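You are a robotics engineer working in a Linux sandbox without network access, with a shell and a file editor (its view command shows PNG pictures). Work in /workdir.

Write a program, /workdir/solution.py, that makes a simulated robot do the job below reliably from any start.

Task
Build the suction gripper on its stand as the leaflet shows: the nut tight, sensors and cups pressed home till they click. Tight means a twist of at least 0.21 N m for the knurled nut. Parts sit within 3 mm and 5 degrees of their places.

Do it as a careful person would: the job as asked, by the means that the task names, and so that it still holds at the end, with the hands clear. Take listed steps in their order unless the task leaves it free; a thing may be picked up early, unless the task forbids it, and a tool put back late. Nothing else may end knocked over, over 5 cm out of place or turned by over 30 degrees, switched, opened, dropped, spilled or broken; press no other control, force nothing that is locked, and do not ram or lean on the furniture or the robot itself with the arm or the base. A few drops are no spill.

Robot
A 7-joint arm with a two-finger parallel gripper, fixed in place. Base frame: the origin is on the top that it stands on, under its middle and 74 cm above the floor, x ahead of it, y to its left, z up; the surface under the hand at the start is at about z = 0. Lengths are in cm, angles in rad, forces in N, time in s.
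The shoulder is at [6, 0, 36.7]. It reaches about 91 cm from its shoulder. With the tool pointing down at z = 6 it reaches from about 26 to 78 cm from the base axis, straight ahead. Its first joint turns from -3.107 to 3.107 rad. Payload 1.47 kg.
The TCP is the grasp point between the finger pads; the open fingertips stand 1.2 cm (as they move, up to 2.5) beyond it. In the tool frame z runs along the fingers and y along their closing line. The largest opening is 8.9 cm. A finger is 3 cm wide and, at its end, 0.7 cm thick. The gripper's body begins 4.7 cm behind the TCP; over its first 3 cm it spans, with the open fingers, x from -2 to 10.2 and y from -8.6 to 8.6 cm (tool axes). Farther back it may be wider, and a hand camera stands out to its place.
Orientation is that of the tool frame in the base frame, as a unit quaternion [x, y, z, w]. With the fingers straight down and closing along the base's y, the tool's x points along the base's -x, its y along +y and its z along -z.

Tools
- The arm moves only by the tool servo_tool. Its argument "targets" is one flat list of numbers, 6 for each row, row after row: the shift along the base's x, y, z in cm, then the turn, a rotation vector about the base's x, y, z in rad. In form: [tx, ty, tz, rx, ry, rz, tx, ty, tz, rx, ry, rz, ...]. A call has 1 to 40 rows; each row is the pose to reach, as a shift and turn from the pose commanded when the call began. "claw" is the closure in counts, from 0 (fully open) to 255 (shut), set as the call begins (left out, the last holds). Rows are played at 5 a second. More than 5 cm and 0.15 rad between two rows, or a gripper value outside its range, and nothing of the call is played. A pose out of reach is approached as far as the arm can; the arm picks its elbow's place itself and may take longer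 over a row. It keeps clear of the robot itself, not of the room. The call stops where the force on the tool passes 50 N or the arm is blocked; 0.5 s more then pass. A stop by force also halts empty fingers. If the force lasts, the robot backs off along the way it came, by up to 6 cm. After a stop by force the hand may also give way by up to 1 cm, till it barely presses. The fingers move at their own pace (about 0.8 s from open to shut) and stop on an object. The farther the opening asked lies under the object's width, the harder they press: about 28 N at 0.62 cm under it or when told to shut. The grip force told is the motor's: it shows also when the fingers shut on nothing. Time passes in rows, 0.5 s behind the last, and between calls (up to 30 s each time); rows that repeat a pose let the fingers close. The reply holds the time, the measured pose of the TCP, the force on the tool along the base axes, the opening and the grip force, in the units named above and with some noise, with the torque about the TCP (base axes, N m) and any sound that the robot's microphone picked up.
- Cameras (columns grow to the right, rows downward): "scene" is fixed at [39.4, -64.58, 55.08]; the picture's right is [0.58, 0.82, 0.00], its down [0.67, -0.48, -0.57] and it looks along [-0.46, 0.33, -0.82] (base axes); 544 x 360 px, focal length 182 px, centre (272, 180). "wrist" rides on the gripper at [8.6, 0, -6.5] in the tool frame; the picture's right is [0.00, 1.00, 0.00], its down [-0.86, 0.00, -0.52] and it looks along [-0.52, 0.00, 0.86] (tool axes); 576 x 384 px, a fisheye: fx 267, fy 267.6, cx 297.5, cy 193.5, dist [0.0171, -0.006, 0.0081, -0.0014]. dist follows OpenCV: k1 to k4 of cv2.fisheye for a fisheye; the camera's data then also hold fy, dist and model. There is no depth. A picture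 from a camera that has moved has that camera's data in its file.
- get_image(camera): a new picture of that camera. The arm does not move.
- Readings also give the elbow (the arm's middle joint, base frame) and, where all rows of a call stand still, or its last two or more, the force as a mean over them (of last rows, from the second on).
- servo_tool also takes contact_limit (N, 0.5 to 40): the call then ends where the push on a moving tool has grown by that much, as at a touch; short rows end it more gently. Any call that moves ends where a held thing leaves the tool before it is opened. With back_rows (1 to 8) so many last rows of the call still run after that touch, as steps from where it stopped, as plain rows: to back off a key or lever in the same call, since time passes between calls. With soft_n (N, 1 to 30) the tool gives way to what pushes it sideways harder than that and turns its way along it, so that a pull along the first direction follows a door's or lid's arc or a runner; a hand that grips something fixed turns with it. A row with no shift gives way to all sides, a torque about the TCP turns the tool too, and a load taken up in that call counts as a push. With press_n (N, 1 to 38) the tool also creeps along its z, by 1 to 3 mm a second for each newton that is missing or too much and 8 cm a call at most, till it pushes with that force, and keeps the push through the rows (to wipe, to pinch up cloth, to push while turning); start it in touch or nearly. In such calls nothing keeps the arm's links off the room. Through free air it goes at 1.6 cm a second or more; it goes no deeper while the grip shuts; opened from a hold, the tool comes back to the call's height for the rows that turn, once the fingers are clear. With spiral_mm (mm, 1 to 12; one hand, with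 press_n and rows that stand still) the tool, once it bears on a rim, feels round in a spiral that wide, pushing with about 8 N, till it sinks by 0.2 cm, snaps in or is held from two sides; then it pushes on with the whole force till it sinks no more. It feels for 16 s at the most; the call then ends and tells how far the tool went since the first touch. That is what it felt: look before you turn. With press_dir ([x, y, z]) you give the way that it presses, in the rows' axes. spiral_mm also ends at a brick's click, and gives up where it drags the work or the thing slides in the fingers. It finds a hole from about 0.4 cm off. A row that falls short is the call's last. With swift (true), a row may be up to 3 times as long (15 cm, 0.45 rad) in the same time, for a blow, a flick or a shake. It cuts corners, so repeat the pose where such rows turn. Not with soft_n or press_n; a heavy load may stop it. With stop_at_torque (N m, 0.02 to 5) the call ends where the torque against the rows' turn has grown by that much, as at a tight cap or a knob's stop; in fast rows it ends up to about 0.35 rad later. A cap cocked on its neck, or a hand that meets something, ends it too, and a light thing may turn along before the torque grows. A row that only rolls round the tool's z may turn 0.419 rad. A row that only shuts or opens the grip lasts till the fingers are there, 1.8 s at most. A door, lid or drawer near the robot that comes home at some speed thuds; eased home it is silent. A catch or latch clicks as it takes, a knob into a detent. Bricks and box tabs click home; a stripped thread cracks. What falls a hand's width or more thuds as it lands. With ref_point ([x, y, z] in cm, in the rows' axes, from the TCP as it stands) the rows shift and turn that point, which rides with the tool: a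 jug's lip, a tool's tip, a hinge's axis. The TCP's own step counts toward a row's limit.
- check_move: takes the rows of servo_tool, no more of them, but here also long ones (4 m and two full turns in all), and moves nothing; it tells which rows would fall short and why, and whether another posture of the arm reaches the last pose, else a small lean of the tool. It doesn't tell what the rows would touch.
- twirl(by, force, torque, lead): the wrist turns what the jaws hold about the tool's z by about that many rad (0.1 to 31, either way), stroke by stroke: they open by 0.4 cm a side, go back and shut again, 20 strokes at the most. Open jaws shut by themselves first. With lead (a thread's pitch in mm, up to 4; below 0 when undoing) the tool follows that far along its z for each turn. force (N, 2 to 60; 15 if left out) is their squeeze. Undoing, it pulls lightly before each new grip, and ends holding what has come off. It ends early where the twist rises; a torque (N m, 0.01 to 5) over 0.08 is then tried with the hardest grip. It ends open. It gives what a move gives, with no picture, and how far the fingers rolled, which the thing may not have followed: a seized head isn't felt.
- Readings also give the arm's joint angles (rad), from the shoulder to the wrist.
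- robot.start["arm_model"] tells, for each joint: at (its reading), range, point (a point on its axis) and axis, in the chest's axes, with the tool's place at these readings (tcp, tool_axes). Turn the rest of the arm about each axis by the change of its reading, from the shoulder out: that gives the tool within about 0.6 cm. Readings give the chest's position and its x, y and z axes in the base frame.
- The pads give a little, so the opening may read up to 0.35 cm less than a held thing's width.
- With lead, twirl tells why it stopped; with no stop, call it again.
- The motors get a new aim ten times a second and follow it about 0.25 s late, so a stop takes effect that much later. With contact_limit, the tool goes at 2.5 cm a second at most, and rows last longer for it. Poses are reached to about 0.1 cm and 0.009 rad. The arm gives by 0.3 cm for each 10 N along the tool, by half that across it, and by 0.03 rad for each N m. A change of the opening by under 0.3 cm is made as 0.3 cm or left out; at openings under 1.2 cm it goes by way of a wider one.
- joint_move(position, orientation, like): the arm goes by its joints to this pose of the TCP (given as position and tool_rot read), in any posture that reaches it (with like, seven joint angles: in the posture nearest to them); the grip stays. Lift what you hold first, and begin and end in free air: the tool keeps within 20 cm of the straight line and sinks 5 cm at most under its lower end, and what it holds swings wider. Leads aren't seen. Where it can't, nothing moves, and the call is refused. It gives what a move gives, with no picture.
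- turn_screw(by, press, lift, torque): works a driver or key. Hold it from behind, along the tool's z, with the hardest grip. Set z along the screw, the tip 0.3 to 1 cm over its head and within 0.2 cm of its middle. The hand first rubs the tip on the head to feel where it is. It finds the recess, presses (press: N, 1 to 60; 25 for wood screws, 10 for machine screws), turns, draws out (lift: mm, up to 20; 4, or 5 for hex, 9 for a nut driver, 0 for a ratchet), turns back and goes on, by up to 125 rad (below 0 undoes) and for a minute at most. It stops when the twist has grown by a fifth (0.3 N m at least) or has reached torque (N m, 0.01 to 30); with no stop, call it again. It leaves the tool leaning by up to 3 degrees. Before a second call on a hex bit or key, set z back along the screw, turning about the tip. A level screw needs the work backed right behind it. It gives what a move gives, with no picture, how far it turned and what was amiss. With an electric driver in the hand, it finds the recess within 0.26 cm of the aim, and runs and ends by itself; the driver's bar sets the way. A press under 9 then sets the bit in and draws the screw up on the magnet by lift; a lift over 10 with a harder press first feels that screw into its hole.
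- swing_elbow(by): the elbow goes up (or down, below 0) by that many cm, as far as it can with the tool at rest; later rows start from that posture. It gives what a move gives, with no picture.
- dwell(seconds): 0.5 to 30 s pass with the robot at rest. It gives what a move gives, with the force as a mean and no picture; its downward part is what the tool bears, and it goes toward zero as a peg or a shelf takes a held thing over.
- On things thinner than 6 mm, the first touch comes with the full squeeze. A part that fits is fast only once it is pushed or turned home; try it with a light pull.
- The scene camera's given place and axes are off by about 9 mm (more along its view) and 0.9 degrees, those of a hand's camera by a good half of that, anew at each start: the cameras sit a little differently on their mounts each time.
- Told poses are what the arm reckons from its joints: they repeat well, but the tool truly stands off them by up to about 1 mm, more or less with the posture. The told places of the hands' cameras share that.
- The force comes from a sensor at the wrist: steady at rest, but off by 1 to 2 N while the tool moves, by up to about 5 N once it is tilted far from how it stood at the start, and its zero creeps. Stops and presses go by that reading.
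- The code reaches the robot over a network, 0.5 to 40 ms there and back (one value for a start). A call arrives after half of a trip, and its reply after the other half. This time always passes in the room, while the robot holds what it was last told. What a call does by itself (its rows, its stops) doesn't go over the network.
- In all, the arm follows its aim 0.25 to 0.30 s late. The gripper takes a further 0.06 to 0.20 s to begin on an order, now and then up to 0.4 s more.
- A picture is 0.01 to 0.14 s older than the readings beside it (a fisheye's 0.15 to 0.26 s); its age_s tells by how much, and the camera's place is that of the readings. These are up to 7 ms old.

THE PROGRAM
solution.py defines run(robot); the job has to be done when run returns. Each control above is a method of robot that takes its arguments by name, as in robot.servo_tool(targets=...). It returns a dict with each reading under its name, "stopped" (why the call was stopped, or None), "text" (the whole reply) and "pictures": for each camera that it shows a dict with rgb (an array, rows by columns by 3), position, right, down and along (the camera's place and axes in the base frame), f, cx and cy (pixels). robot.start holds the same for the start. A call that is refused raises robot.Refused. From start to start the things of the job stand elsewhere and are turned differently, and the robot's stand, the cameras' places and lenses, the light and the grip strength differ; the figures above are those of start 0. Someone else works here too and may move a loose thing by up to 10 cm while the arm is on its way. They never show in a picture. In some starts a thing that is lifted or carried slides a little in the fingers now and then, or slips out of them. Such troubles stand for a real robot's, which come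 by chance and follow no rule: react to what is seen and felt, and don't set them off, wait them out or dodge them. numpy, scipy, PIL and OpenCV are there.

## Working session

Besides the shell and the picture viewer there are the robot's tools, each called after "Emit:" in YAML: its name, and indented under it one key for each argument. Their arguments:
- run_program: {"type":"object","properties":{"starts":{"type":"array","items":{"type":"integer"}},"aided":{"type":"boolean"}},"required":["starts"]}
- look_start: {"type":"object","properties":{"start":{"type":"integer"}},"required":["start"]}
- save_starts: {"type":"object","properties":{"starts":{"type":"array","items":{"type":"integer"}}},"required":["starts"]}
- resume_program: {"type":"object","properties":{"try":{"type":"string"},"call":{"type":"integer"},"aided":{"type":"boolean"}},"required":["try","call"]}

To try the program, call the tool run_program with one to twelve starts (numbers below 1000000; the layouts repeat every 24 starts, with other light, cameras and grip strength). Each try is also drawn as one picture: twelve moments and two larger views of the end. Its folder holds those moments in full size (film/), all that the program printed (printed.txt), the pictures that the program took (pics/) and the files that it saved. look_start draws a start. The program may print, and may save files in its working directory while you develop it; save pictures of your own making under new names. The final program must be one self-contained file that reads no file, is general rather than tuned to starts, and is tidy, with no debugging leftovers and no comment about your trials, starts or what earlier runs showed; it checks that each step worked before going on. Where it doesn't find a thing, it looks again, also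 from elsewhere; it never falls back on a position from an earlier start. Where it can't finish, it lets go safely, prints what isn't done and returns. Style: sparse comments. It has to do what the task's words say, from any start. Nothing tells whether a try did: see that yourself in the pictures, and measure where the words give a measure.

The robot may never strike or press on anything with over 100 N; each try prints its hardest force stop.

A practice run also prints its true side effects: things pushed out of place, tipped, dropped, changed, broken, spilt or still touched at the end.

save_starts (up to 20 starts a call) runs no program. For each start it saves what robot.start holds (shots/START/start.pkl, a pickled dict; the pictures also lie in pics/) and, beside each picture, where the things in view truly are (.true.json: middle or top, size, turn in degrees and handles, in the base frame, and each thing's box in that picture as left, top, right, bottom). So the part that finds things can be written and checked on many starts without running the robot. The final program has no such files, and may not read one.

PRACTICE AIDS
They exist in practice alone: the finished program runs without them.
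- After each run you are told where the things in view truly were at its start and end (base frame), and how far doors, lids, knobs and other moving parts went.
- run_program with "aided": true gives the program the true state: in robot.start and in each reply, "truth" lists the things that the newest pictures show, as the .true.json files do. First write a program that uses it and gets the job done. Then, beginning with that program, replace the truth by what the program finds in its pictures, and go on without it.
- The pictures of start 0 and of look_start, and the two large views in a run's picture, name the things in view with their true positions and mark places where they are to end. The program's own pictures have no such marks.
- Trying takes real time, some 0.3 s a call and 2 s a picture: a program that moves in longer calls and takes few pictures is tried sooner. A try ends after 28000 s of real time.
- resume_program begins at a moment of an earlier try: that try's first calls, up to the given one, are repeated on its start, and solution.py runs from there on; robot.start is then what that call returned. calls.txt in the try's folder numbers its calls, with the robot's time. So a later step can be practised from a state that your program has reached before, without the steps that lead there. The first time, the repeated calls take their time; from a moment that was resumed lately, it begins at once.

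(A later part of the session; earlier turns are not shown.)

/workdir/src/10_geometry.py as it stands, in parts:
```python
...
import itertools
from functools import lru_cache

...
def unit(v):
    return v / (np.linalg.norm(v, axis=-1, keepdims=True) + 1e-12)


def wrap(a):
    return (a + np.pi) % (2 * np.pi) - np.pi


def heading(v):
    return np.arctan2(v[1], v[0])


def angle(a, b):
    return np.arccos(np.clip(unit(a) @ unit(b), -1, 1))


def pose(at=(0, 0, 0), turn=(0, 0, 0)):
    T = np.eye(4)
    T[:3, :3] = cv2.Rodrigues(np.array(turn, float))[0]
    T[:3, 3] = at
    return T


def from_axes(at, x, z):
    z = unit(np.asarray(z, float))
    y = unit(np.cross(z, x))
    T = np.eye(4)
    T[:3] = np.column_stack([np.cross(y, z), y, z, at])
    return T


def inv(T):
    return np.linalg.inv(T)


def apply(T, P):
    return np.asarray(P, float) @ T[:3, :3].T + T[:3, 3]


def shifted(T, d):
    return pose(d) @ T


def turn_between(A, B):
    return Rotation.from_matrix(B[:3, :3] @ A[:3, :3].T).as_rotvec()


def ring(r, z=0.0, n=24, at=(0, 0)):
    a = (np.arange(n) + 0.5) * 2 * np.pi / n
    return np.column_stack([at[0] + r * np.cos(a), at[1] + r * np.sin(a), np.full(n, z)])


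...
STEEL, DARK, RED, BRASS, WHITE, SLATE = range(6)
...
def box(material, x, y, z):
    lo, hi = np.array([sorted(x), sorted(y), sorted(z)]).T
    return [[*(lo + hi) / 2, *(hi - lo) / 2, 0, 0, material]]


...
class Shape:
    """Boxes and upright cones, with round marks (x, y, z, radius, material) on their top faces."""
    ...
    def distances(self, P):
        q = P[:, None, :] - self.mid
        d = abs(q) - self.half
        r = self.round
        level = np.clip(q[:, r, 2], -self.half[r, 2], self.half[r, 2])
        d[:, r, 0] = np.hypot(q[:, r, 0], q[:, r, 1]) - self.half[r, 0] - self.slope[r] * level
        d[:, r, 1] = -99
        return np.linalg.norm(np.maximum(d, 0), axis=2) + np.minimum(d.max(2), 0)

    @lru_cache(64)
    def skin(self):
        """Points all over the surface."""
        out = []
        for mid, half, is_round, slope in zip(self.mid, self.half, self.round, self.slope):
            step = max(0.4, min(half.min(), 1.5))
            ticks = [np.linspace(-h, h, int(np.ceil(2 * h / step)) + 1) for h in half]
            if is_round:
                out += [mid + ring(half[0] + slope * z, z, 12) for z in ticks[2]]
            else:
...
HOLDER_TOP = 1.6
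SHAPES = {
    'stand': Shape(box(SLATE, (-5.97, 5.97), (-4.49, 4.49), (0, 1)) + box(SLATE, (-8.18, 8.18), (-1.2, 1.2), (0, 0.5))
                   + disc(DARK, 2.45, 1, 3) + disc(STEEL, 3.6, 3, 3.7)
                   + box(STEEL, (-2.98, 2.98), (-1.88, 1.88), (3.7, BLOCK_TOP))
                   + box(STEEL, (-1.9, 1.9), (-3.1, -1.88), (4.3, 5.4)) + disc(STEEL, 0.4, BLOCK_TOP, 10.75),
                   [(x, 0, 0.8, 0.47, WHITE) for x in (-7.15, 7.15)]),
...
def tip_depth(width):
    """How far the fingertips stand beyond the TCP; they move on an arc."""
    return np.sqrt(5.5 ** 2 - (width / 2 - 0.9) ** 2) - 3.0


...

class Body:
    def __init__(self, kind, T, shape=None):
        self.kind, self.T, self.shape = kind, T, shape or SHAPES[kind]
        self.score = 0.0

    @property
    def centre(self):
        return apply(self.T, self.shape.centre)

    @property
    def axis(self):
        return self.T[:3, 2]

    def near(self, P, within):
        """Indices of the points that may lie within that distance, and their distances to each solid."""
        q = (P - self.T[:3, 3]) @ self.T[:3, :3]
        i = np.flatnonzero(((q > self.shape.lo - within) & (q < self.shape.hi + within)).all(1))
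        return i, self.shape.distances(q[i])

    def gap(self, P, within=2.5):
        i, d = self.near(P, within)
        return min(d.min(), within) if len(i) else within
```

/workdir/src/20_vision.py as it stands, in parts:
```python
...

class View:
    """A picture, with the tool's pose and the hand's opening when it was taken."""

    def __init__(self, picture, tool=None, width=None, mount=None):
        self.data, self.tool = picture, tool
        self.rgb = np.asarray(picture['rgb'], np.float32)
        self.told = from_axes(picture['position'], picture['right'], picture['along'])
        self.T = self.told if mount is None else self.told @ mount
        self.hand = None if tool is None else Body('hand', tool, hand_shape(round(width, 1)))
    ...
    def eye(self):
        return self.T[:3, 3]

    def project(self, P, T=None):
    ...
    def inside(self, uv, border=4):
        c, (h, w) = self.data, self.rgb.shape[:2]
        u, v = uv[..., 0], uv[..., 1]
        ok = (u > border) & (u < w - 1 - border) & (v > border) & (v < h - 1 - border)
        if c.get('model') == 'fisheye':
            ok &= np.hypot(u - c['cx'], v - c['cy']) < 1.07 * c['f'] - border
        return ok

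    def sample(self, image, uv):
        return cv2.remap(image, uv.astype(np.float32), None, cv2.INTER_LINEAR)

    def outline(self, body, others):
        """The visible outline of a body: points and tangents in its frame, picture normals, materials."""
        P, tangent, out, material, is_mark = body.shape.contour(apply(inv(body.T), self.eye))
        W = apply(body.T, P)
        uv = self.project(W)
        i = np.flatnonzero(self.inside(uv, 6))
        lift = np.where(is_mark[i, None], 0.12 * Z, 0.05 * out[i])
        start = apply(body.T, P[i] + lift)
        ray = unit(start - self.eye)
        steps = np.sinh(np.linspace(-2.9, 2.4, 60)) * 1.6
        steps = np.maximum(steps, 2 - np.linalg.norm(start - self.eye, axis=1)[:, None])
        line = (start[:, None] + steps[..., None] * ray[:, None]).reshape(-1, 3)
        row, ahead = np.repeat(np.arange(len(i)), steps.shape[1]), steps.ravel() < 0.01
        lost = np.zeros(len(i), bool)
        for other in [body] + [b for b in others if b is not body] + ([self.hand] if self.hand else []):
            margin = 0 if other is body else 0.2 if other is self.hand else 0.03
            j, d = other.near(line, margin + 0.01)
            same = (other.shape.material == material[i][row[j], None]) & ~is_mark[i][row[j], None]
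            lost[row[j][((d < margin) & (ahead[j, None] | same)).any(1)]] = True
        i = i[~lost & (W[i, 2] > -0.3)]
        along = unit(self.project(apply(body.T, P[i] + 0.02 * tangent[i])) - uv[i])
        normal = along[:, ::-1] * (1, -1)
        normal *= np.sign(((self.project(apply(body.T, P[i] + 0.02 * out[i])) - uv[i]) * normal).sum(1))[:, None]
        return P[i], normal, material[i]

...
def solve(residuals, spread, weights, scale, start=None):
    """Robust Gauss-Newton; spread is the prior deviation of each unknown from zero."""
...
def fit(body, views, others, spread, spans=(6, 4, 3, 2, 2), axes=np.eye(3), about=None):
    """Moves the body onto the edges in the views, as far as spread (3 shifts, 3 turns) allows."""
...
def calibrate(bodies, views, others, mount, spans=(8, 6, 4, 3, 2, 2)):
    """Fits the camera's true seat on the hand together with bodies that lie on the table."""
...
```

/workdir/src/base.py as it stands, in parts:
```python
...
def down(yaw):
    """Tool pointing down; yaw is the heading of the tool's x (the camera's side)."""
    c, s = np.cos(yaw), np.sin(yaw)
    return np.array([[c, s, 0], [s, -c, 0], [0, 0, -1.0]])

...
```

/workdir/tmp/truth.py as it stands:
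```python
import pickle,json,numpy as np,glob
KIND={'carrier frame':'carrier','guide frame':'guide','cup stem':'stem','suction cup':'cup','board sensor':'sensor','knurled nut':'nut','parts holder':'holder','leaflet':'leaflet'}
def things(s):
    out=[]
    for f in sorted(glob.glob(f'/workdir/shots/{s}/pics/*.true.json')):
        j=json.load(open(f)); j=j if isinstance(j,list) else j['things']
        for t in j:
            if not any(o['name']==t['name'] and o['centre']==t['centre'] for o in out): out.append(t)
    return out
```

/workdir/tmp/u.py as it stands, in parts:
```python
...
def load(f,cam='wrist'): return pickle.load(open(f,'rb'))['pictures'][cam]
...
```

View /workdir/tmp/a.png

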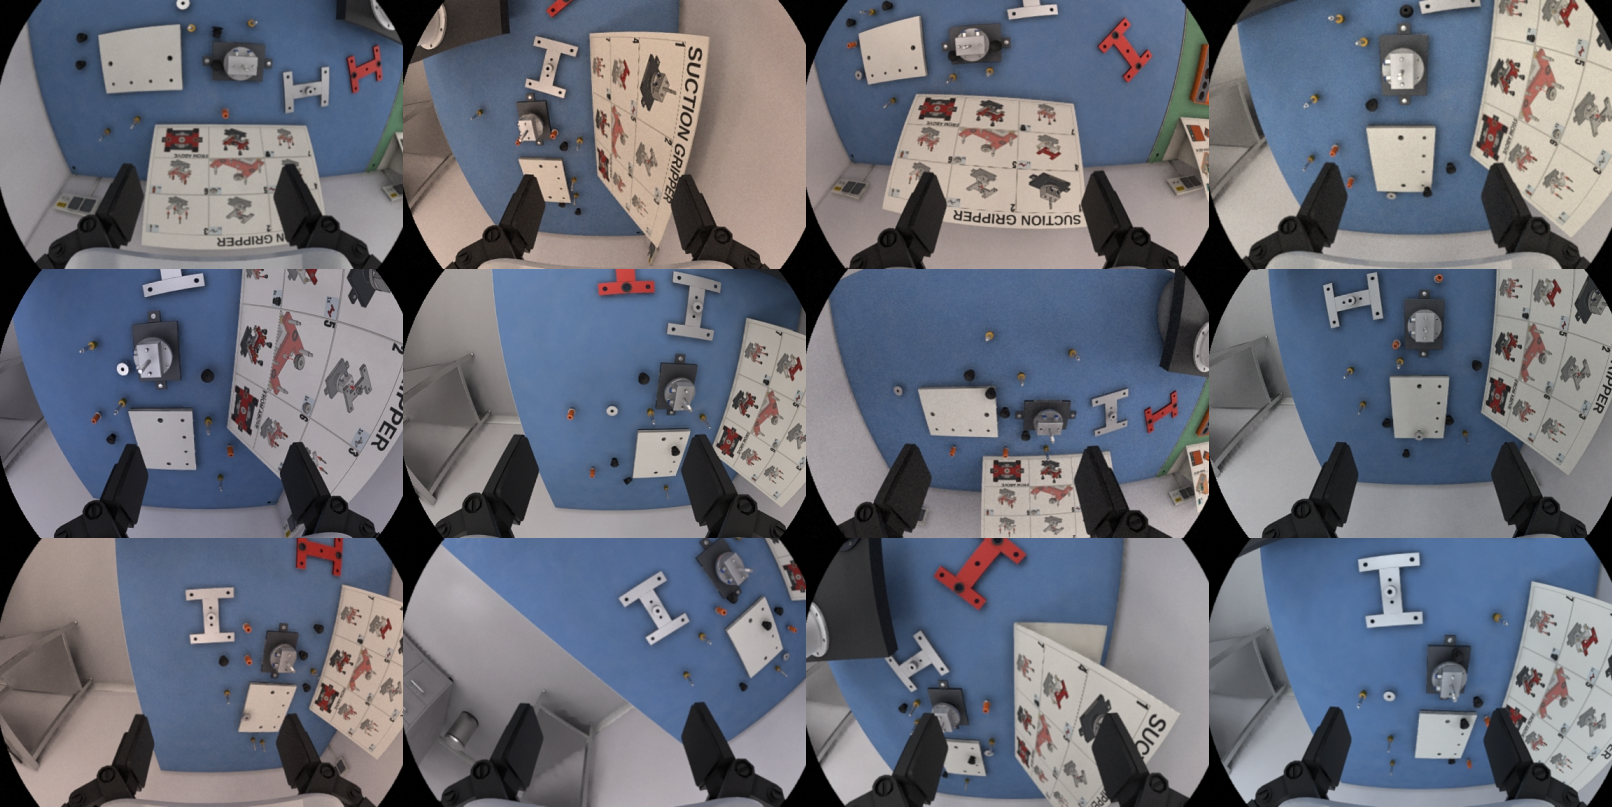

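```bash
cd /workdir; python3 - <<'EOF'
s=open('src/20_vision.py').read()
old=s[s.index('class View:'):s.index('    @property\n    def eye')]
new='''TABLE_BLUE = np.array([70, 100, 145])
SOLID, BLACK, SCARLET, ORANGE, YELLOW, LIGHT = range(6)


def ramp(v, zero, one):
    return np.clip((v - zero) / (one - zero), 0, 1)


def white_balance(picture):
    """The gains that bring the table top to its standard colour."""
    rgb = cv2.blur(np.asarray(picture['rgb'], np.float32), (5, 5)).reshape(-1, 3)
    rgb = rgb[rgb[:, 2] > 50]
    blueness = rgb[:, 2] / (rgb[:, 0] + 1)
    return (TABLE_BLUE / np.median(rgb[blueness > 0.85 * np.percentile(blueness, 95)], 0)).astype(np.float32)


class View:
    """A picture, with the tool's pose and the hand's opening when it was taken."""

    def __init__(self, picture, tool, width, mount, gains):
        self.data, self.tool = picture, tool
        self.rgb = np.asarray(picture['rgb'], np.float32) * gains
        self.told = from_axes(picture['position'], picture['right'], picture['along'])
        self.T = self.told @ mount
        self.hand = Body('hand', tool, hand_shape(round(width, 1), False))

    @cached_property
    def tones(self):
        """How well each pixel fits each tone, from 0 to 1; SOLID is all that is not table."""
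        r, g, b = cv2.split(cv2.GaussianBlur(self.rgb, (0, 0), 0.7))
        level, warmth, hue = (r + g + b) / 3, (r - b) / (r + b + 10), (g - b) / np.maximum(r - b, 1)
        solid, warm = ramp(warmth, -0.26, -0.14), ramp(warmth, 0.14, 0.26)
        return [solid, ramp(warmth, -0.3, -0.2) * ramp(level, 55, 38), warm * ramp(hue, 0.22, 0.12),
                warm * ramp(hue, 0.1, 0.2) * ramp(hue, 0.58, 0.48), warm * ramp(hue, 0.48, 0.58),
                solid * (1 - warm) * ramp(level, 60, 95)]

    def unhidden(self, bodies):
        """1 where the picture shows neither the hand nor what stands tall of these bodies."""
        mask = np.ones(self.rgb.shape[:2], np.float32)
        for body in [self.hand, *bodies]:
            for P in body.shape.shells():
                P = apply(body.T, P)
                if P[:, 2].max() > 2.5:
                    uv = self.project(P)[(P - self.eye) @ self.T[:3, 2] > 0.5]
                    if len(uv) > 2:
                        cv2.fillConvexPoly(mask, cv2.convexHull(uv.round().astype(np.int32)), 0)
        return cv2.erode(mask, np.ones((5, 5)))

'''
s=s.replace(old,new).replace("+ ([self.hand] if self.hand else [])","+ [self.hand]")
open('src/20_vision.py','w').write(s)
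g=open('src/10_geometry.py').read()
g=g.replace("from functools import lru_cache","from functools import cached_property, lru_cache")
old=g[g.index('    @lru_cache(64)\n    def skin'):g.index('    @lru_cache(64)\n    def creases')]
new='''    @lru_cache(256)
    def shells(self):
        """Points all over the surface of each solid."""
        out = []
        for mid, half, is_round, slope in zip(self.mid, self.half, self.round, self.slope):
            step = max(0.4, min(half.min(), 1.5), half.max() / 8)
            ticks = [np.linspace(-h, h, int(np.ceil(2 * h / step)) + 1) for h in half]
            if is_round:
                out.append(np.vstack([mid + ring(half[0] + slope * z, z, 12) for z in ticks[2]]))
            else:
                P = np.stack(np.meshgrid(*ticks), -1).reshape(-1, 3)
                out.append(mid + P[(abs(P) > half - 1e-6).any(1)])
        return out

    @cached_property
    def skin(self):
        return np.vstack(self.shells())

'''
g=g.replace(old,new)
old=g[g.index('@lru_cache(64)\ndef hand_shape'):g.index('class Body')]
new='''@lru_cache(256)
def hand_shape(width, with_camera=True):
    g, tip = width / 2, tip_depth(width)
    solids = (box(WHITE, (-3.8, 3.8), (-5.3, 5.3), (-16, -6.5)) + box(WHITE, (-5, 5), (-5, 5), (-30, -16))
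              + box(DARK, (-6.6, -3.8), (-2.5, 2.5), (-16, -9)) + box(DARK, (3.8, 8), (-0.9, 0.9), (-15, -9)))
    for s in (-1, 1):
        for outer, back, front in ((0.7, 1.9, 0), (1.3, 4.2, 1.9), (2.0, 5.6, 4.2), (3.3, 6.5, 5.6),
                                   (min(5.0, 8.7 - g), 10, 6.5)):
            solids += box(DARK, (-1.52, 1.52), (s * g, s * (g + outer)), (tip - back, tip - front))
    if with_camera:
        solids += box(DARK, (7, 10.3), (-1.9, 1.9), (-10.5, -5.3)) + box(DARK, (7, 11.9), (-1.9, 1.9), (-10.5, -7))
    return Shape(solids)


'''
g=g.replace(old,new).replace("self.score = 0.0","self.score, self.seen = 0.0, 0")
open('src/10_geometry.py','w').write(g)
EOF
cat > src/30_search.py <<'EOF'


# ---------------------------------------------------------------- finding things

class Map:
    """The views laid onto a grid over the table, in the axes of a frame."""

    def __init__(self, frame, x, y, step, views, cover=()):
        self.frame, self.step, self.views = frame, step, views
        self.x, self.y = np.meshgrid(np.arange(*x, step), np.arange(*y, step))
        self.points = apply(frame, np.dstack([self.x, self.y, 0 * self.x]))
        self.open = [view.unhidden(cover) for view in views]

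    def layer(self, tone, z, unseen=0.0):
        """The mean of a tone over the views that see each point at height z."""
        P = self.points + np.multiply.outer(z, Z)
        total, weight = 0.01 * unseen, 0.01
        for view, mask in zip(self.views, self.open):
            uv = view.project(P)
            w = view.inside(uv) * view.sample(mask, uv) * 900 / ((P - view.eye) ** 2).sum(2)
            total, weight = total + w * view.sample(view.tones[tone], uv), weight + w
        return (total / weight).astype(np.float32)

    def peaks(self, layer, pattern, radius, turns, count, apart, allowed=True):
        """Where a pattern fits best; pattern(P) gives pairs of a region and its weight."""
        ticks = np.arange(-round(radius / self.step), round(radius / self.step) + 1) * self.step
        P = np.dstack([*np.meshgrid(ticks, ticks), np.zeros((len(ticks),) * 2)]).reshape(-1, 3)
        scores = []
        for turn in turns:
            kernel = sum(w * region / region.sum() for region, w in pattern(apply(pose(turn=-turn * Z), P)))
            scores.append(cv2.filter2D(layer, -1, kernel.reshape(len(ticks), -1).astype(np.float32)))
        best, which, out = np.where(allowed, np.max(scores, 0), 0), np.argmax(scores, 0), []
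        while len(out) < count and best.max() > 0.15:
            at = np.unravel_index(best.argmax(), best.shape)
            out.append((best[at], self.frame @ pose((self.x[at], self.y[at], 0), turns[which[at]] * Z)))
            best[np.hypot(self.x - self.x[at], self.y - self.y[at]) < apart] = 0
        return out


def section(kind, z):
    def pattern(P):
        d = SHAPES[kind].distances(P + z * Z).min(1)
        return (d < 0, 1), ((d > 0.5) & (d < 1.6), -1)
    return pattern


def leaflet_foot(P):
    x, y = abs(P[:, 0]), P[:, 1]
    strip = (y > 0.2) & (y < 1.7)
    return (strip & (x < 21), 1), ((y < -0.2) & (y > -1.7) & (x < 21), -0.6), (strip & (x > 21) & (x < 24), -0.4)


ON_TABLE = (1.5, 1.5, 0.02, 0, 0, 0.12)


def find_flat(kind, grid, tone, z, others, count=3):
    """The best fit of a thing that lies flat on the table and looks the same after half a turn."""
    found = [Body(kind, T) for _, T in grid.peaks(grid.layer(tone, z), section(kind, z - 0.1), 15,
                                                  np.arange(0, np.pi, np.pi / 36), count, 6)]
    for body in found:
        fit(body, nearest_views(grid.views, body.centre, 4), others, ON_TABLE, (8, 6, 4, 3, 2, 2))
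    return max(found, key=lambda b: b.score * min(b.seen, 60), default=None)


def find_leaflet(frame, views):
    grid = Map(frame, (-40, 40), (0, 36), 0.5, views)
    found = grid.peaks(grid.layer(SOLID, 0.4, 0.5), leaflet_foot, 25, np.arange(-0.2, 0.21, 0.02), 1, 5,
                       (abs(grid.x) < 10) & (grid.y > 10) & (grid.y < 26))
    score, T = found[0] if found else (0, frame @ pose(17 * Y))
    leaflet = Body('leaflet', T @ pose(turn=(np.pi / 2 - 0.47) * X))
    leaflet.score = score
    return leaflet


def find_stand(views):
    """The stand, with its y toward the leaflet."""
    plinth = [Body('plinth', np.eye(4))]
    grid = Map(np.eye(4), (-50, 85), (-85, 85), 0.5, views, plinth)
    stand = find_flat('stand', grid, SOLID, 1.0, plinth, 5)
    if stand:
        stand.T = max(stand.T, stand.T @ pose(turn=np.pi * Z), key=lambda T: find_leaflet(T, views).score)
    return stand


def nearest_views(views, point, count):
    seeing = [v for v in views if v.inside(v.project(point), 12)]
    return sorted(seeing, key=lambda v: np.linalg.norm(v.eye - point))[:count]
EOF
cat > tmp/t.py <<'EOF'
from dev import *
from truth import things
for s in range(24):
    d=pickle.load(open(f'/workdir/shots/{s}/start.pkl','rb'));p=d['pictures']['wrist']
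    T=pose(d['position']);T[:3,:3]=Rotation.from_quat(d['tool_rot']).as_matrix()
    t=time.time();g=white_balance(p);v=View(p,T,d['width'],np.eye(4),g)
    st=find_stand([v]);lf=find_leaflet(st.T,[v]);lb=find_leaflet(st.T@pose(turn=np.pi*Z),[v])
    h=[t for t in things(s) if t['name']=='parts holder']
    L=inv(st.T)@lf.T
    print(s,g.round(2),st.T[:2,3].round(1),round(np.degrees(heading(st.T[:3,0])),1),round(st.score,2),st.seen,'leaf',round(lf.score,2),round(lb.score,2),L[:2,3].round(1),round(np.degrees(heading(L[:3,0])),1),h and apply(inv(st.T),h[0]['centre']).round(1),h and h[0]['yaw'],round(time.time()-t,1))
EOF
python3 tmp/t.py
```

```text
0 [0.84 1.02 1.14] [ 31.2 -32.9] -90.0 0.84 185 leaf 0.59 0 [-2. 15.] 1.1 [22.2 -0.5  0.8] -88.0 0.7
1 [1.13 1.22 1.31] [48.5 22.1] -0.2 0.62 180 leaf 0.84 0 [ 0.5 16.5] 0.0 [18.2 -3.8  0.8] 3.0 0.6
2 [0.89 1.07 1.26] [37.9 26.6] -0.1 0.61 191 leaf 0.74 0 [ 2.  16.5] -0.0 [26.3  0.5  0.8] 0.0 0.6
3 [1.04 1.22 1.42] [32.9 31.5] 0.5 0.45 187 leaf 0.71 0 [ 2.  16.5] -0.0 [23.1 -1.3  0.8] 0.0 0.7
4 [0.98 1.05 1.11] [48.3 20.8] -0.1 0.43 185 leaf 0.79 0 [ 3.  15.5] 0.0 [] [] 0.6
5 [1.09 1.27 1.46] [43.3 27.6] -0.0 0.72 173 leaf 0.87 0.34 [-4.5 14.5] -2.3 [] [] 0.6
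6 [0.86 0.9  0.93] [37.8 27. ] 0.3 0.63 176 leaf 0.58 0 [-7. 12.] -2.3 [23.2 -1.6  0.8] 0.0 0.7
7 [0.8  0.88 0.99] [39.8 28.6] 45.1 0.57 181 leaf 0.44 0.18 [-2. 15.] -4.6 [22.6 -1.6  0.8] 45.0 0.6
8 [0.87 0.97 1.01] [47.6 16.3] 0.3 0.76 186 leaf 0.81 0 [ 2. 16.] -1.1 [] [] 0.7
9 [1.11 1.25 1.38] [32.4 26.3] -0.3 0.72 170 leaf 0.79 0 [ 1.5 16. ] 0.0 [] [] 0.6
10 [0.91 1.05 1.18] [52.6 -8.8] -45.3 0.74 190 leaf 0.66 0.22 [ 3.5 14. ] 0.0 [] [] 0.6
11 [1.05 1.23 1.4 ] [41.7  2.7] -45.0 0.75 188 leaf 0.74 0 [ 1.5 15. ] -1.1 [26.8 -1.7  0.8] -45.0 0.6
12 [1.13 1.25 1.37] [ 26.6 -33.1] -90.2 0.8 186 leaf 0.94 0.38 [ 0. 16.] 0.0 [23.  -1.   0.8] -90.0 0.7
13 [0.93 1.16 1.39] [38.7 21.3] -0.4 0.73 180 leaf 0.89 0 [-1.  16.5] 0.0 [] [] 0.7
14 [0.92 1.09 1.23] [31.3  1.6] -89.5 0.73 181 leaf 0.89 0.31 [-3. 13.] -4.6 [] [] 0.7
15 [0.88 1.   1.15] [27.3 31.1] -0.6 0.71 178 leaf 0.74 0 [ 2. 16.] -0.0 [23.7 -0.3  0.8] 0.0 0.6
16 [1.14 1.25 1.26] [38.2 21.9] 0.3 0.73 176 leaf 0.74 0 [-0.5 15.5] -2.3 [22.8 -1.5  0.8] 0.0 0.6
17 [0.9  1.   1.11] [ 42.  -13.2] 0.3 0.79 178 leaf 0.7 0 [ 1.5 16.5] -0.0 [] [] 0.6
18 [1.02 1.15 1.26] [ 31.2 -38.6] -90.0 0.66 185 leaf 0.65 0 [-2.5 15.5] 0.0 [22.4 -0.7  0.8] -90.0 0.6
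19 [1.22 1.31 1.42] [32.8 27.2] 0.1 0.77 175 leaf 0.83 0.29 [ 4.5 17. ] -0.0 [23.2 -1.8  0.8] 0.0 0.6
20 [0.9  1.09 1.24] [48.7 31.5] 0.3 0.66 182 leaf 0.94 0.35 [ 0.5 15.5] 0.0 [] [] 0.6
21 [0.92 1.03 1.08] [31.9 27.7] 45.3 0.72 162 leaf 0.28 0.26 [ 2.  15.5] 2.3 [] [] 0.6
22 [1.01 1.11 1.21] [33.2 26.3] 0.0 0.59 166 leaf 0.8 0.21 [-1. 17.] -0.0 [] [] 0.6
23 [0.96 1.   1.04] [43.  31.5] -0.4 0.76 179 leaf 0.71 0.29 [-0.5 16. ] 0.0 [] [] 0.7
```

```bash
cd /workdir; cat >> src/30_search.py <<'EOF'


# Each small part's tone, where that lies along its axis, and the tilts at which the part comes to rest.
LOOKS = {'stem': (YELLOW, 1.62, (0, 1.66)), 'sensor': (ORANGE, 2.7, (0, 1.66, 1.29, np.pi)),
         'cup': (BLACK, 1.2, (0, 1.34, np.pi)), 'nut': (LIGHT, 1.1, (0, np.pi / 2, np.pi))}


def mark(part):
    return apply(part.T, LOOKS[part.kind][1] * Z) if part.kind in LOOKS else part.centre


def tilt(part):
    return angle(part.axis, Z)


def resting(kind, at, lean=0.0, turn=0.0):
    """A part that rests on the level of at, with its toned middle above it."""
    part = Body(kind, pose(turn=turn * Z) @ pose(turn=lean * Y))
    part.T[:3, 3] = at - (*mark(part)[:2], apply(part.T, part.shape.skin)[:, 2].min())
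    return part


def spot(P):
    r = np.hypot(P[:, 0], P[:, 1])
    return (r < 0.6, 1), ((r > 1.7) & (r < 2.3), -0.8)


def washer(P):
    r = np.hypot(P[:, 0], P[:, 1])
    return ((r > 0.6) & (r < 1.15), 1), (r < 0.3, -0.7), ((r > 1.7) & (r < 2.3), -0.3)


def best_rest(kind, at, views, others):
    """Tries each way in which the part can rest near a point."""
    views, found = nearest_views(views, at, 4), []
    for lean in LOOKS[kind][2]:
        lying = np.sin(lean) > 0.1
        for turn in np.arange(0, 6.28, np.pi / 3) if lying else [0]:
            found.append(fit(resting(kind, at, lean, turn), views, others, (0.5, 0.5, 0.03, 0, 0, 0.5 * lying),
                             (6, 4, 3, 2)))
        if found[0].score > 0.85:
            break
    return max(found, key=merit)


def merit(part):
    return part.score * part.seen / (part.seen + 5) - 0.04 * (tilt(part) > 0.1)
EOF
cat > src/40_world.py <<'EOF'


# ---------------------------------------------------------------- the work place

COUNTS = {'carrier': 1, 'guide': 1, 'stem': 4, 'sensor': 2, 'cup': 4, 'nut': 1}
FRAMES = ('carrier', 'guide')


class World:
    """What is known of the table and the things on it."""

    def __init__(self):
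        self.plinth = Body('plinth', np.eye(4))
        self.stand = self.holder = self.leaflet = self.table = None
        self.walls, self.loose, self.mounted = [], [], []

    @property
    def things(self):
        return [b for b in (self.plinth, self.stand, self.holder, self.leaflet) if b] + self.mounted + self.loose

    def lacking(self, kind):
        return COUNTS[kind] - sum(b.kind == kind for b in self.mounted + self.loose)

    def floor(self, P, below):
        """The height of the highest surface, up to below, that a part at each point would rest on."""
        flat, top = P.reshape(-1, 3) * (1, 1, 0), np.zeros(P.size // 3)
        for body in self.things:
            if body.kind in ('stand', 'holder', *FRAMES) and tilt(body) < 0.1:
                wide = body.shape.half[:, 0] > 1.15
                for z in set((body.shape.mid + body.shape.half)[wide, 2] + body.T[2, 3]):
                    i, d = body.near(flat + (z - 0.15) * Z, 0)
                    i = i[(d.min(1) < 0) & (z < below)]
                    top[i] = np.maximum(top[i], z)
        return top.reshape(P.shape[:-1])

    def find_bounds(self, views):
        """The leaflet, the bare table, and walls at its back and ends."""
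        frame = self.stand.T
        self.leaflet = find_leaflet(frame, views)
        self.table = grid = Map(frame, (-70, 80), (-60, 50), 1.0, views)
        bare = cv2.morphologyEx(np.uint8(grid.layer(SOLID, 0, 1) < 0.35), cv2.MORPH_OPEN, np.ones((3, 3)))
        labels = ndimage.label(bare)[0]
        grid.bare = labels == np.bincount(labels[labels > 0], minlength=1).argmax()
        x, y = grid.x[grid.bare], grid.y[grid.bare]
        self.extent = min(x.min(), -45), max(x.max(), 45), min(y.min(), -25), max(y.max(), 27)
        self.walls = [Body('wall', frame @ pose(self.extent[1] * X)),
                      Body('wall', frame @ pose(self.extent[3] * Y, np.pi / 2 * Z))]

    def find_frames(self, views):
        grid = Map(self.stand.T, self.extent[:2], self.extent[2:], 0.5, views, self.things)
        self.holder = self.holder or find_flat('holder', grid, LIGHT, HOLDER_TOP, self.things)
        for kind, tone, z in (('guide', SCARLET, 0.8), ('carrier', LIGHT, 1.0)):
            if self.lacking(kind):
                frame = find_flat(kind, grid, tone, z, self.things, 4)
                if frame and frame.score > 0.35:
                    self.loose.append(frame)

    def find_small(self, views, below=2.0):
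        fixed = [b for b in self.things if b.kind not in LOOKS]
        grid = Map(self.stand.T, self.extent[:2], self.extent[2:], 0.25, views, fixed if below < 3 else ())
        floor = self.floor(grid.points, below)
        for kind, (tone, _, leans) in LOOKS.items():
            if not self.lacking(kind):
                continue
            heights = sorted({round(mark(resting(kind, 0 * Z, lean))[2] + 0.3 * (kind == 'nut'), 1) for lean in leans[:2]})
            seeds = []
            for z in heights:
                layer = grid.layer(tone, floor + z)
                for pattern in (spot, washer) if kind == 'nut' else (spot,):
                    seeds += [(s, T[:3, 3], z) for s, T in grid.peaks(layer, pattern, 2.5, [0], 25, 1.5)]
            found, tried = [], []
            for score, at, z in sorted(seeds, key=lambda s: -s[0]):
                at = at + self.floor(at, below) * Z
                taken = min(b.gap(at[None] + z * Z) for b in self.things) < 0.5
                if not taken and all(np.linalg.norm(at - p) > 1.2 for p in tried) and len(tried) < self.lacking(kind) + 4:
                    tried.append(at)
                    found.append(best_rest(kind, at, views, self.things))
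                    found[-1].peak = score
                    if sum(b.score > 0.7 for b in found) >= self.lacking(kind) + 1:
                        break
            self.tried = getattr(self, 'tried', []) + found  # DEBUG
            for part in sorted(found, key=merit, reverse=True):
                if self.lacking(kind) and merit(part) > 0.4 and min(b.gap(mark(part)[None]) for b in self.things) > 0.3:
                    self.loose.append(part)

    def clearance(self, tool, width, links=(), load=None, skip=(), extra=()):
        """The least gap, up to 2.5, of the hand, the arm's links and a carried part from all else.

        What lies beneath counts as 0.3 farther, since heights are known better than places."""
        hand = Body('hand', tool, hand_shape(round(width, 1)))
        skin = apply(tool, hand.shape.skin)
        gap = skin[:, 2].min() + 0.3
        carried = None if load is None else apply(load.T, load.shape.skin) + 0.4 * Z
        for body in [b for b in self.things + self.walls if b not in skip] + list(extra):
            if body.kind in COUNTS:
                if np.linalg.norm(body.centre - tool[:3, 3]) < 40:
                    points = apply(body.T, body.shape.skin)
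                    gap = min(gap, hand.gap(points - 0.3 * Z * (body.kind in FRAMES)))
                    gap = gap if load is None else min(gap, load.gap(points - 0.4 * Z))
            else:
                gap = min(gap, body.gap(skin + 0.3 * Z))
                gap = gap if load is None else min(gap, body.gap(carried))
            if len(links) and body is not self.plinth:
                gap = min(gap, body.gap(links, LINK_RADIUS + 2.5) - LINK_RADIUS, links[:, 2].min() - LINK_RADIUS)
        return gap
EOF
cat > src/50_arm.py <<'EOF'


# ---------------------------------------------------------------- the arm

SHOULDER = np.array([6, 0, 36.7])
CAMERA = np.array([8.6, 0, -6.5])
LINK_RADIUS = 6.0
OPEN = 8.89
CRUISE = 7.0


class Mishap(Exception):
    """A step did not go as planned."""


def pitched(at, turn, pitch=0.0):
    """The tool pointing down with its camera toward the heading turn, then swung toward that side by pitch."""
    return pose(at, turn * Z) @ pose(turn=-pitch * Y) @ pose(turn=np.pi * X)


def azimuth(point):
    return heading(point[:3] - SHOULDER)


class Chain:
    """The arm's kinematics, with the elbow kept up."""

    def __init__(self, start):
        model, axes = start['arm_model'], np.array(start['chest axes'])
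        chest = from_axes(start['chest position'], axes[0], axes[2])
        self.at, self.range = np.array(model['at']), np.array(model['range'])
        self.points, self.axes = apply(chest, model['point']), unit(np.array(model['axis']) @ chest[:3, :3].T)
        self.home = chest @ from_axes(model['tcp'], model['tool_axes'][0], model['tool_axes'][2])

    def forward(self, q):
        T, points, axes = np.eye(4), [], []
        for point, axis, turn in zip(self.points, self.axes, q - self.at):
            points.append(apply(T, point))
            axes.append(T[:3, :3] @ axis)
            step = pose(turn=turn * axis)
            step[:3, 3] = point - step[:3, :3] @ point
            T = T @ step
        return T @ self.home, np.array(points), np.array(axes)

    def links(self, q):
        """Points along the forearm and the wrist."""
        tool, points, _ = self.forward(q)
        return np.vstack([np.linspace(points[3], points[4], 5), apply(tool, -24 * Z)])

    def inverse(self, goal, seed=None):
        """Joint angles for a pose, or None where it is out of easy reach."""
        wrist = apply(goal, -24.7 * Z)
        if not 14 < np.linalg.norm(wrist - SHOULDER) < 72:
            return None
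        if seed is None:
            a = azimuth(wrist)
            found = [self.inverse(goal, [a, 0.3, 0, 1.9, 0, bend, wrap(a - heading(goal[:3, 0]))]) for bend in (0.9, -0.5)]
            return min((q for q in found if q is not None), key=lambda q: abs(q[4]), default=None)
        q, free = np.array(seed, float), [0, 1, 3, 4, 5, 6]
        for _ in range(25):
            tool, points, axes = self.forward(q)
            error = np.r_[goal[:3, 3] - tool[:3, 3], 30 * cv2.Rodrigues(goal[:3, :3] @ tool[:3, :3].T)[0].ravel()]
            if np.linalg.norm(error) < 0.1:
                q[6] = wrap(q[6])
                inside = (q > self.range[:, 0] + 0.04).all() and (q < self.range[:, 1] - 0.04).all()
                easy = abs(q[6]) < 2.6 and abs(q[4]) < 2.0 and np.linalg.norm(points[4] - SHOULDER) < 63.8
                return q if inside and easy else None
            J = np.vstack([np.cross(axes, tool[:3, 3] - points).T, 30 * axes.T])[:, free]
            step = np.linalg.solve(J.T @ J + 2 * np.eye(6), J.T @ error)
            q[free] += step * min(1, 0.5 / abs(step).max())
        return None


class Arm:
    """Moves the hand and keeps track of what it holds."""

    def __init__(self, robot, world):
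        self.robot, self.world, self.chain = robot, world, Chain(robot.start)
        self.mount, self.gains = np.eye(4), white_balance(robot.start['pictures']['wrist'])
        self.held = self.hold = None
        self.note(robot.start)

    def note(self, reply):
        self.tool = pose(reply['position'], Rotation.from_quat(reply['tool_rot']).as_rotvec())
        self.width, self.q = reply['width'], np.array(reply['joint angles'])
        self.force, self.stopped = np.array(reply['ft_force']), reply['stopped']
        self.heard = ' '.join(line for line in reply['text'].splitlines() if line.startswith('heard'))
        debug_reply(self, reply)  # DEBUG
        if self.held:
            self.held.T = self.tool @ self.hold
            if self.width < 0.4:
                part, self.held = self.held, None
                raise Mishap(f'the {part.kind} slipped out')
        return reply

    def look(self):
        return View(self.robot.get_image(camera='wrist')['pictures']['wrist'], self.tool, self.width, self.mount,
                    self.gains)

    def shift(self, by, turn=(0, 0, 0), step=3.0, rest=0, **options):
        count = int(np.ceil(max(np.linalg.norm(by) / step, np.linalg.norm(turn) / 0.12, 1)))
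        count = min(count, 40 - rest)
        rows = np.outer(np.minimum(np.arange(1, count + rest + 1) / count, 1), np.r_[by, turn])
        self.note(self.robot.servo_tool(targets=rows.ravel().tolist(), **options))

    def line(self, goal, **options):
        self.shift(goal[:3, 3] - self.tool[:3, 3], turn_between(self.tool, goal), **options)

    def off(self, goal):
        return np.linalg.norm(goal[:3, 3] - self.tool[:3, 3]) + 10 * np.linalg.norm(turn_between(self.tool, goal))

    def set_width(self, width):
        self.shift(0 * Z, claw=int(np.clip(round((OPEN - width) / OPEN * 255), 0, 255)))

    def gap(self, tool, q=None, width=None):
        load = self.held and Body(self.held.kind, tool @ self.hold)
        links = () if q is None else self.chain.links(q)
        return self.world.clearance(tool, width or self.width, links, load, [self.held])

    def lowest(self, tool):
        points = hand_shape(round(self.width, 1)).skin
        if self.held:
            points = np.vstack([points, apply(self.hold, self.held.shape.skin)])
        return apply(tool, points)[:, 2].min()

    def raised(self, tool, q, level):
        """The pose lifted till its lowest point is at a level, and moved toward easy reach where need be."""
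        rise = level - self.lowest(tool)
        if rise < 0.2:
            return tool, q
        out = (tool[:3, 3] - SHOULDER) * (1, 1, 0)
        for slide in (0, 3, 6, 10):
            T = shifted(tool, rise * Z + unit(out) * slide * np.sign(45 - np.linalg.norm(out)))
            found = self.chain.inverse(T, q)
            if found is not None:
                return T, found
        return tool, q

    def route(self, goal, q):
        """The lowest clear way: up, across by the joints, and down."""
        routes = []
        for level in (0, 9, 12, 16, 20, 25, 30):
            (a, qa), (b, qb) = self.raised(self.tool, self.q, level), self.raised(goal, q, level)
            count = int(abs(qb - qa) @ (30, 30, 20, 20, 10, 10, 5)) + 2
            gaps = [self.gap(shifted(T, f * (U - T)[:3, 3])) + 1 for T, U in ((self.tool, a), (goal, b))
                    for f in (0.25, 0.5, 0.75) if T is not U]
            for between in np.linspace(qa, qb, count)[1:-1]:
                T = self.chain.forward(between)[0]
                gaps.append(min(self.gap(T, between), self.lowest(T) - CRUISE + 2.5))
                if gaps[-1] < 0.3:
                    break
            routes.append((min(gaps, default=2.5), a, b, qb))
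            if routes[-1][0] > 1.5:
                break
        best = max(routes, key=lambda r: r[0])
        if best[0] < 0.3:
            raise Mishap('there is no clear way')
        return best[1:]

    def travel(self, goal):
        q = self.chain.inverse(goal)
        if q is None:
            raise Mishap('a place is out of reach')
        a, b, qb = self.route(goal, q)
        if self.off(a) > 0.3:
            self.line(a)
        self.swing(b, qb)
        self.line(goal, rest=2)
        if self.off(goal) > 0.6:
            raise Mishap('the arm did not get there')

    def swing(self, goal, q, splits=2):
        try:
            self.note(self.robot.joint_move(position=goal[:3, 3].tolist(), like=q.tolist(),
                                            orientation=Rotation.from_matrix(goal[:3, :3]).as_quat().tolist()))
            say('   swing miss', (self.q - q).round(2)) if abs(self.q - q).max() > 0.1 else 0  # DEBUG
        except self.robot.Refused as refusal:
            say('   refused', refusal)  # DEBUG
            if not splits:
                raise Mishap('the arm found no way') from refusal
            half = (self.q + q) / 2
            self.swing(self.chain.forward(half)[0], half, splits - 1)
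            self.swing(goal, q, splits - 1)

    def look_at(self, point, distance, turn=0.0, pitches=(0.35, 0.0, 0.7)):
        """A picture of a point from that far, with the camera turned about as asked; None where it can't."""
        ray = np.array([-np.sin(0.35), 0, np.cos(0.35)])
        for back, aside, pitch in itertools.product((0, 5), (0, 0.7, -0.7, 1.4, -1.4, 2.2, -2.2), pitches):
            T = pitched(point, azimuth(point) + turn + aside, pitch) @ pose(-CAMERA - (distance + back) * ray)
            q = self.chain.inverse(T)
            if q is not None and self.gap(T, q) > 2 and self.lowest(T) > CRUISE:
                try:
                    self.travel(T)
                    return self.look()
                except Mishap:
                    if self.stopped:
                        raise
        return None
EOF
cat > src/x_debug.py <<'EOF'


import pickle, time
def say(*a): print(*a, flush=True)
def fmt(T): return f"{T[:3,3].round(2)} yaw {np.degrees(heading(T[:3,0])):.1f} tilt {np.degrees(angle(T[:3,2],Z)):.0f}"
def debug_reply(arm, o):
    skip = ('t','position','tool_rot','ft_force','torque','width','grasp_force','joint angles','elbow','chest position','chest axes','truth','mean force','joints allow','stops so far','arm_model')
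    extra = [l.replace("the force on the tool changed by as much as was asked; the commanded pose now lies on the row's line, as far along as the tool got", 'touch') for l in o['text'].split('\n') if not l.startswith(skip)]
    if extra and o['t'] > 0: say('     |', o['t'], o['position'], 'F', o['ft_force'], 'w', o['width'], extra)
EOF
cat > src/exp6.py <<'EOF'

SURVEY = [(-18, -8), (-36, 2), (-12, 10), (12, 10), (33, 10), (33, -14), (14, -16), (0, -10)]
def run(robot):
    world = World(); arm = Arm(robot, world)
    views = [View(robot.start['pictures']['wrist'], arm.tool, arm.width, arm.mount, arm.gains)]
    truth = []
    get = robot.get_image
    def spy(**k):
        o = get(**k); truth.extend(o.get('truth', [])); return o
    arm.robot = type('R', (), dict(get_image=staticmethod(spy), servo_tool=staticmethod(robot.servo_tool), joint_move=staticmethod(robot.joint_move), Refused=robot.Refused))
    world.stand = find_stand(views)
    views.append(arm.look_at(world.stand.centre * (1, 1, 0), 44))
    world.stand = find_stand(views)
    world.find_bounds(views)
    say(fmt(world.stand.T), world.extent)
    for x, y in SURVEY:
        v = arm.look_at(apply(world.stand.T, (x, y, 0)), 32)
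        say(x, y, v and arm.tool[:3, 3].round(), arm.q.round(1))
        views += [v] if v else []
    pickle.dump(([(v.data, v.tool) for v in views], truth, robot.start), open('survey.pkl', 'wb'))
EOF
cat src/10_geometry.py src/20_vision.py src/30_search.py src/40_world.py src/50_arm.py src/x_debug.py src/exp6.py > solution.py; python3 -c "import solution"
```

```text
(no output)
```

Emit:
run_program:
  starts: [0,1]
  aided: true

```text
start 0: the program ran to its end; ended at 29 s after 32 calls; force stops 0; side effects: none; picture: runs/015_start0/film.png
truly, at the start (base frame, cm): carrier frame middle [33.7, -17.4, 1.2], turned -179.0 degrees; guide frame middle [31.1, 0.1, 0.5], turned -91.0 degrees; cup stem middle [22.8, -36.9, 3.2], turned 55.0 degrees; cup stem middle [41.7, -29.8, 3.2], turned 34.0 degrees; cup stem middle [10.6, -54.4, 3.2], turned 148.0 degrees; cup stem middle [52.4, -56.1, 3.2], turned -155.0 degrees; suction cup middle [37.9, -35.9, 1.1], turned 86.0 degrees; suction cup middle [42.3, -43.4, 1.1], turned -71.0 degrees; suction cup middle [31.4, -64.4, 2.7], turned -83.0 degrees; suction cup middle [43.9, -54.7, 1.1], turned -116.0 degrees; board sensor middle [16.4, -66.1, 2.0], turned 152.0 degrees; board sensor middle [36.6, -40.2, 2.0], turned -101.0 degrees; knurled nut middle [29.7, -51.5, 2.4], turned -164.0 degrees; parts holder middle [30.7, -55.1, 0.8], turned -88.0 degrees
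truly, at the end (base frame, cm): carrier frame middle [33.7, -17.4, 1.2], turned -179.0 degrees; guide frame middle [31.1, 0.1, 0.5], turned -91.0 degrees; cup stem middle [22.8, -36.9, 3.2], turned 55.0 degrees; cup stem middle [41.7, -29.8, 3.2], turned 34.0 degrees; cup stem middle [10.6, -54.4, 3.2], turned 148.0 degrees; cup stem middle [52.4, -56.1, 3.2], turned -155.0 degrees; suction cup middle [37.9, -35.9, 1.1], turned 86.0 degrees; suction cup middle [42.3, -43.4, 1.1], turned -71.0 degrees; suction cup middle [31.4, -64.4, 2.7], turned -83.0 degrees; suction cup middle [43.9, -54.7, 1.1], turned -116.0 degrees; board sensor middle [16.4, -66.1, 2.0], turned 152.0 degrees; board sensor middle [36.6, -40.2, 2.0], turned -101.0 degrees; knurled nut middle [29.7, -51.5, 2.4], turned -164.0 degrees; parts holder middle [30.7, -55.1, 0.8], turned -88.0 degrees; leaflet middle [56.9, -30.8, 13.3], turned -90.0 degrees
[ 3.143e+01 -3.287e+01 -3.000e-02] yaw -90.0 tilt 0 (np.float64(-59.0), np.float64(60.0), np.float64(-41.0), np.float64(37.0))
-18 -8 [ 25. -16.  24.] [-0.7 -0.7 -0.   2.9 -0.   0.9  0. ]
-36 2 [36.  3. 24.] [ 0.1 -0.5  0.   2.8  0.   0.8 -0. ]
-12 10 [ 36. -18.  23.] [-0.5 -0.4 -0.   2.9 -0.   0.3  0. ]
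12 10 [ 38. -40.  23.] [-0.9  0.1 -0.   2.4  0.   0.3  0. ]
33 10 [ 39. -61.  23.] [-1.1  0.6 -0.   1.6  0.   0.6 -0. ]
33 -14 [ 16. -60.  23.] [-1.4  0.4  0.   2.  -0.   0.4  0. ]
14 -16 [ 14. -41.  23.] [-1.4 -0.2 -0.   2.7 -0.   0.3  0. ]
   refused it found no way there; nothing moved
   refused it found no way there; nothing moved
   refused it found no way there; nothing moved
0 -10 [ 22. -35.  23.] [-1.2 -0.1  0.   2.5  0.   0.8 -0. ]

start 1: the program ran to its end; ended at 28 s after 27 calls; force stops 0; side effects: none; picture: runs/015_start1/film.png
truly, at the start (base frame, cm): carrier frame middle [25.1, 26.7, 1.2], turned 2.0 degrees; guide frame middle [28.9, 8.9, 0.5], turned -73.0 degrees; cup stem middle [35.2, 25.9, 3.2], turned 136.0 degrees; cup stem middle [70.7, 3.3, 3.2], turned 3.0 degrees; cup stem middle [57.2, 32.0, 3.2], turned 72.0 degrees; suction cup middle [52.5, 16.0, 1.1], turned -113.0 degrees; suction cup middle [47.3, 28.2, 1.1], turned 69.0 degrees; suction cup middle [85.6, 15.1, 1.1], turned -151.0 degrees; suction cup middle [72.4, 9.6, 1.1], turned -177.0 degrees; board sensor middle [41.1, 29.5, 2.0], turned -15.0 degrees; board sensor middle [65.1, 32.1, 2.0], turned 17.0 degrees; knurled nut middle [46.1, 13.5, 0.8], turned 77.0 degrees; parts holder middle [66.7, 18.2, 0.8], turned 3.0 degrees
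truly, at the end (base frame, cm): carrier frame middle [25.1, 26.7, 1.2], turned 2.0 degrees; guide frame middle [28.9, 8.9, 0.5], turned -73.0 degrees; cup stem middle [35.2, 25.9, 3.2], turned 136.0 degrees; cup stem middle [82.3, 33.3, 3.2], turned 176.0 degrees; cup stem middle [70.7, 3.3, 3.2], turned 3.0 degrees; cup stem middle [57.2, 32.0, 3.2], turned 72.0 degrees; suction cup middle [52.5, 16.0, 1.1], turned -113.0 degrees; suction cup middle [47.3, 28.2, 1.1], turned 69.0 degrees; suction cup middle [85.6, 15.1, 1.1], turned -151.0 degrees; suction cup middle [72.4, 9.6, 1.1], turned -177.0 degrees; board sensor middle [41.1, 29.5, 2.0], turned -15.0 degrees; board sensor middle [65.1, 32.1, 2.0], turned 17.0 degrees; knurled nut middle [46.1, 13.5, 0.8], turned 77.0 degrees; parts holder middle [66.7, 18.2, 0.8], turned 3.0 degrees; leaflet middle [48.0, 47.4, 13.3], turned 0.0 degrees
[4.834e+01 2.143e+01 1.000e-02] yaw -0.1 tilt 0 (np.float64(-59.0), np.float64(61.0), np.float64(-42.0), np.float64(38.0))
-18 -8 [32. 15. 24.] [ 0.5 -0.5  0.   2.8  0.   0.8 -0. ]
-36 2 [13. 26. 24.] [ 1.3 -0.6  0.   2.9  0.   0.9 -0. ]
-12 10 [32. 27. 23.] [ 0.8 -0.3 -0.   2.8  0.   0.3 -0. ]
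12 10 [55. 28. 23.] [ 0.5  0.3 -0.   2.1  0.   0.4 -0. ]
33 10 [76. 29. 23.] [ 0.4  0.9  0.   1.1 -0.   0.8  0. ]
33 -14 [75.  7. 23.] [ 0.1  0.6  0.   1.5 -0.   0.6  0. ]
14 -16 [56.  5. 23.] [ 0.1  0.1  0.   2.4 -0.   0.3  0. ]
0 -10 [43. 10. 23.] [ 0.3 -0.3  0.   2.8  0.   0.3 -0. ]
```

```bash
cd /workdir; cat > tmp/det.py <<'EOF'
from dev import *
from truth import KIND
exec(open('/workdir/src/x_debug.py').read())
def load(f):
    data,truth,start=pickle.load(open(f,'rb'));g=white_balance(start['pictures']['wrist'])
    th=[]
    for t in truth:
        if not any(o['name']==t['name'] and o['centre']==t['centre'] for o in th): th.append(t)
    return [View(d,T,8.9,np.eye(4),g) for d,T in data],th
def detect(views,th,verbose=True):
    t0=time.time();w=World();w.stand=find_stand(views[:2]);w.find_bounds(views);w.find_frames(views);t1=time.time()
    mount,sc=calibrate([w.stand,w.holder]+w.loose,views,w.things,np.eye(4));t2=time.time()
    w.find_small(views);t3=time.time()
    print('mount',mount[:3,3].round(2),round(sc,2),'times',round(t1-t0,1),round(t2-t1,1),round(t3-t2,1),'leaf',round(w.leaflet.score,2),'holder',round(w.holder.score,2))
    used=set()
    for b in w.loose+[b for b in w.tried if b not in w.loose]:
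        c=[(np.linalg.norm(b.centre-t['centre']),i) for i,t in enumerate(th) if KIND[t['name']]==b.kind];d,i=min(c) if c else (99,0)
        ok=b in w.loose and d<.5 and abs(np.degrees(tilt(b))-th[i]['tilt'])<20
        if b in w.loose: used.add(i)
        if verbose or (b in w.loose)!=(d<.5) or (b in w.loose and (not ok or b.score<.6)): print('  ','*' if b in w.loose else ' ',b.kind,b.centre.round(1),'tilt',round(np.degrees(tilt(b))),'score',round(b.score,2),b.seen,'peak',round(getattr(b,'peak',0),2),'err',round(d,2),th[i]['tilt'] if d<2 else '')
    for i,t in enumerate(th):
        if i not in used and KIND[t['name']] in COUNTS: print('   MISSED',t['name'],t['centre'],t['tilt'])
    L=[t for t in th if t['name']=='leaflet']
    if L: print('   leaflet',apply(inv(w.leaflet.T),L[0]['centre']).round(1),round(np.degrees(heading(w.leaflet.T[:3,0]))-L[0]['yaw'],1))
    return w
if __name__=='__main__':
    for f in sys.argv[2:]:
        print(f);detect(*load(f),verbose=sys.argv[1]=='v')
EOF
python3 tmp/det.py v runs/015_start*/survey.pkl
```

```text
runs/015_start0/survey.pkl
mount [ 0.21  0.08 -0.1 ] 0.7 times 2.4 1.0 9.9 leaf 0.96 holder 0.51Traceback (most recent call last):
  File "/workdir/tmp/det.py", line 28, in <module>
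    print(f);detect(*load(f),verbose=sys.argv[1]=='v')
             ~~~~~~^^^^^^^^^^^^^^^^^^^^^^^^^^^^^^^^^^^
  File "/workdir/tmp/det.py", line 17, in detect
    c=[(np.linalg.norm(b.centre-t['centre']),i) for i,t in enumerate(th) if KIND[t['name']]==b.kind];d,i=min(c) if c else (99,0)
                                                                            ~~~~^^^^^^^^^^^
KeyError: 'pen torch'
```

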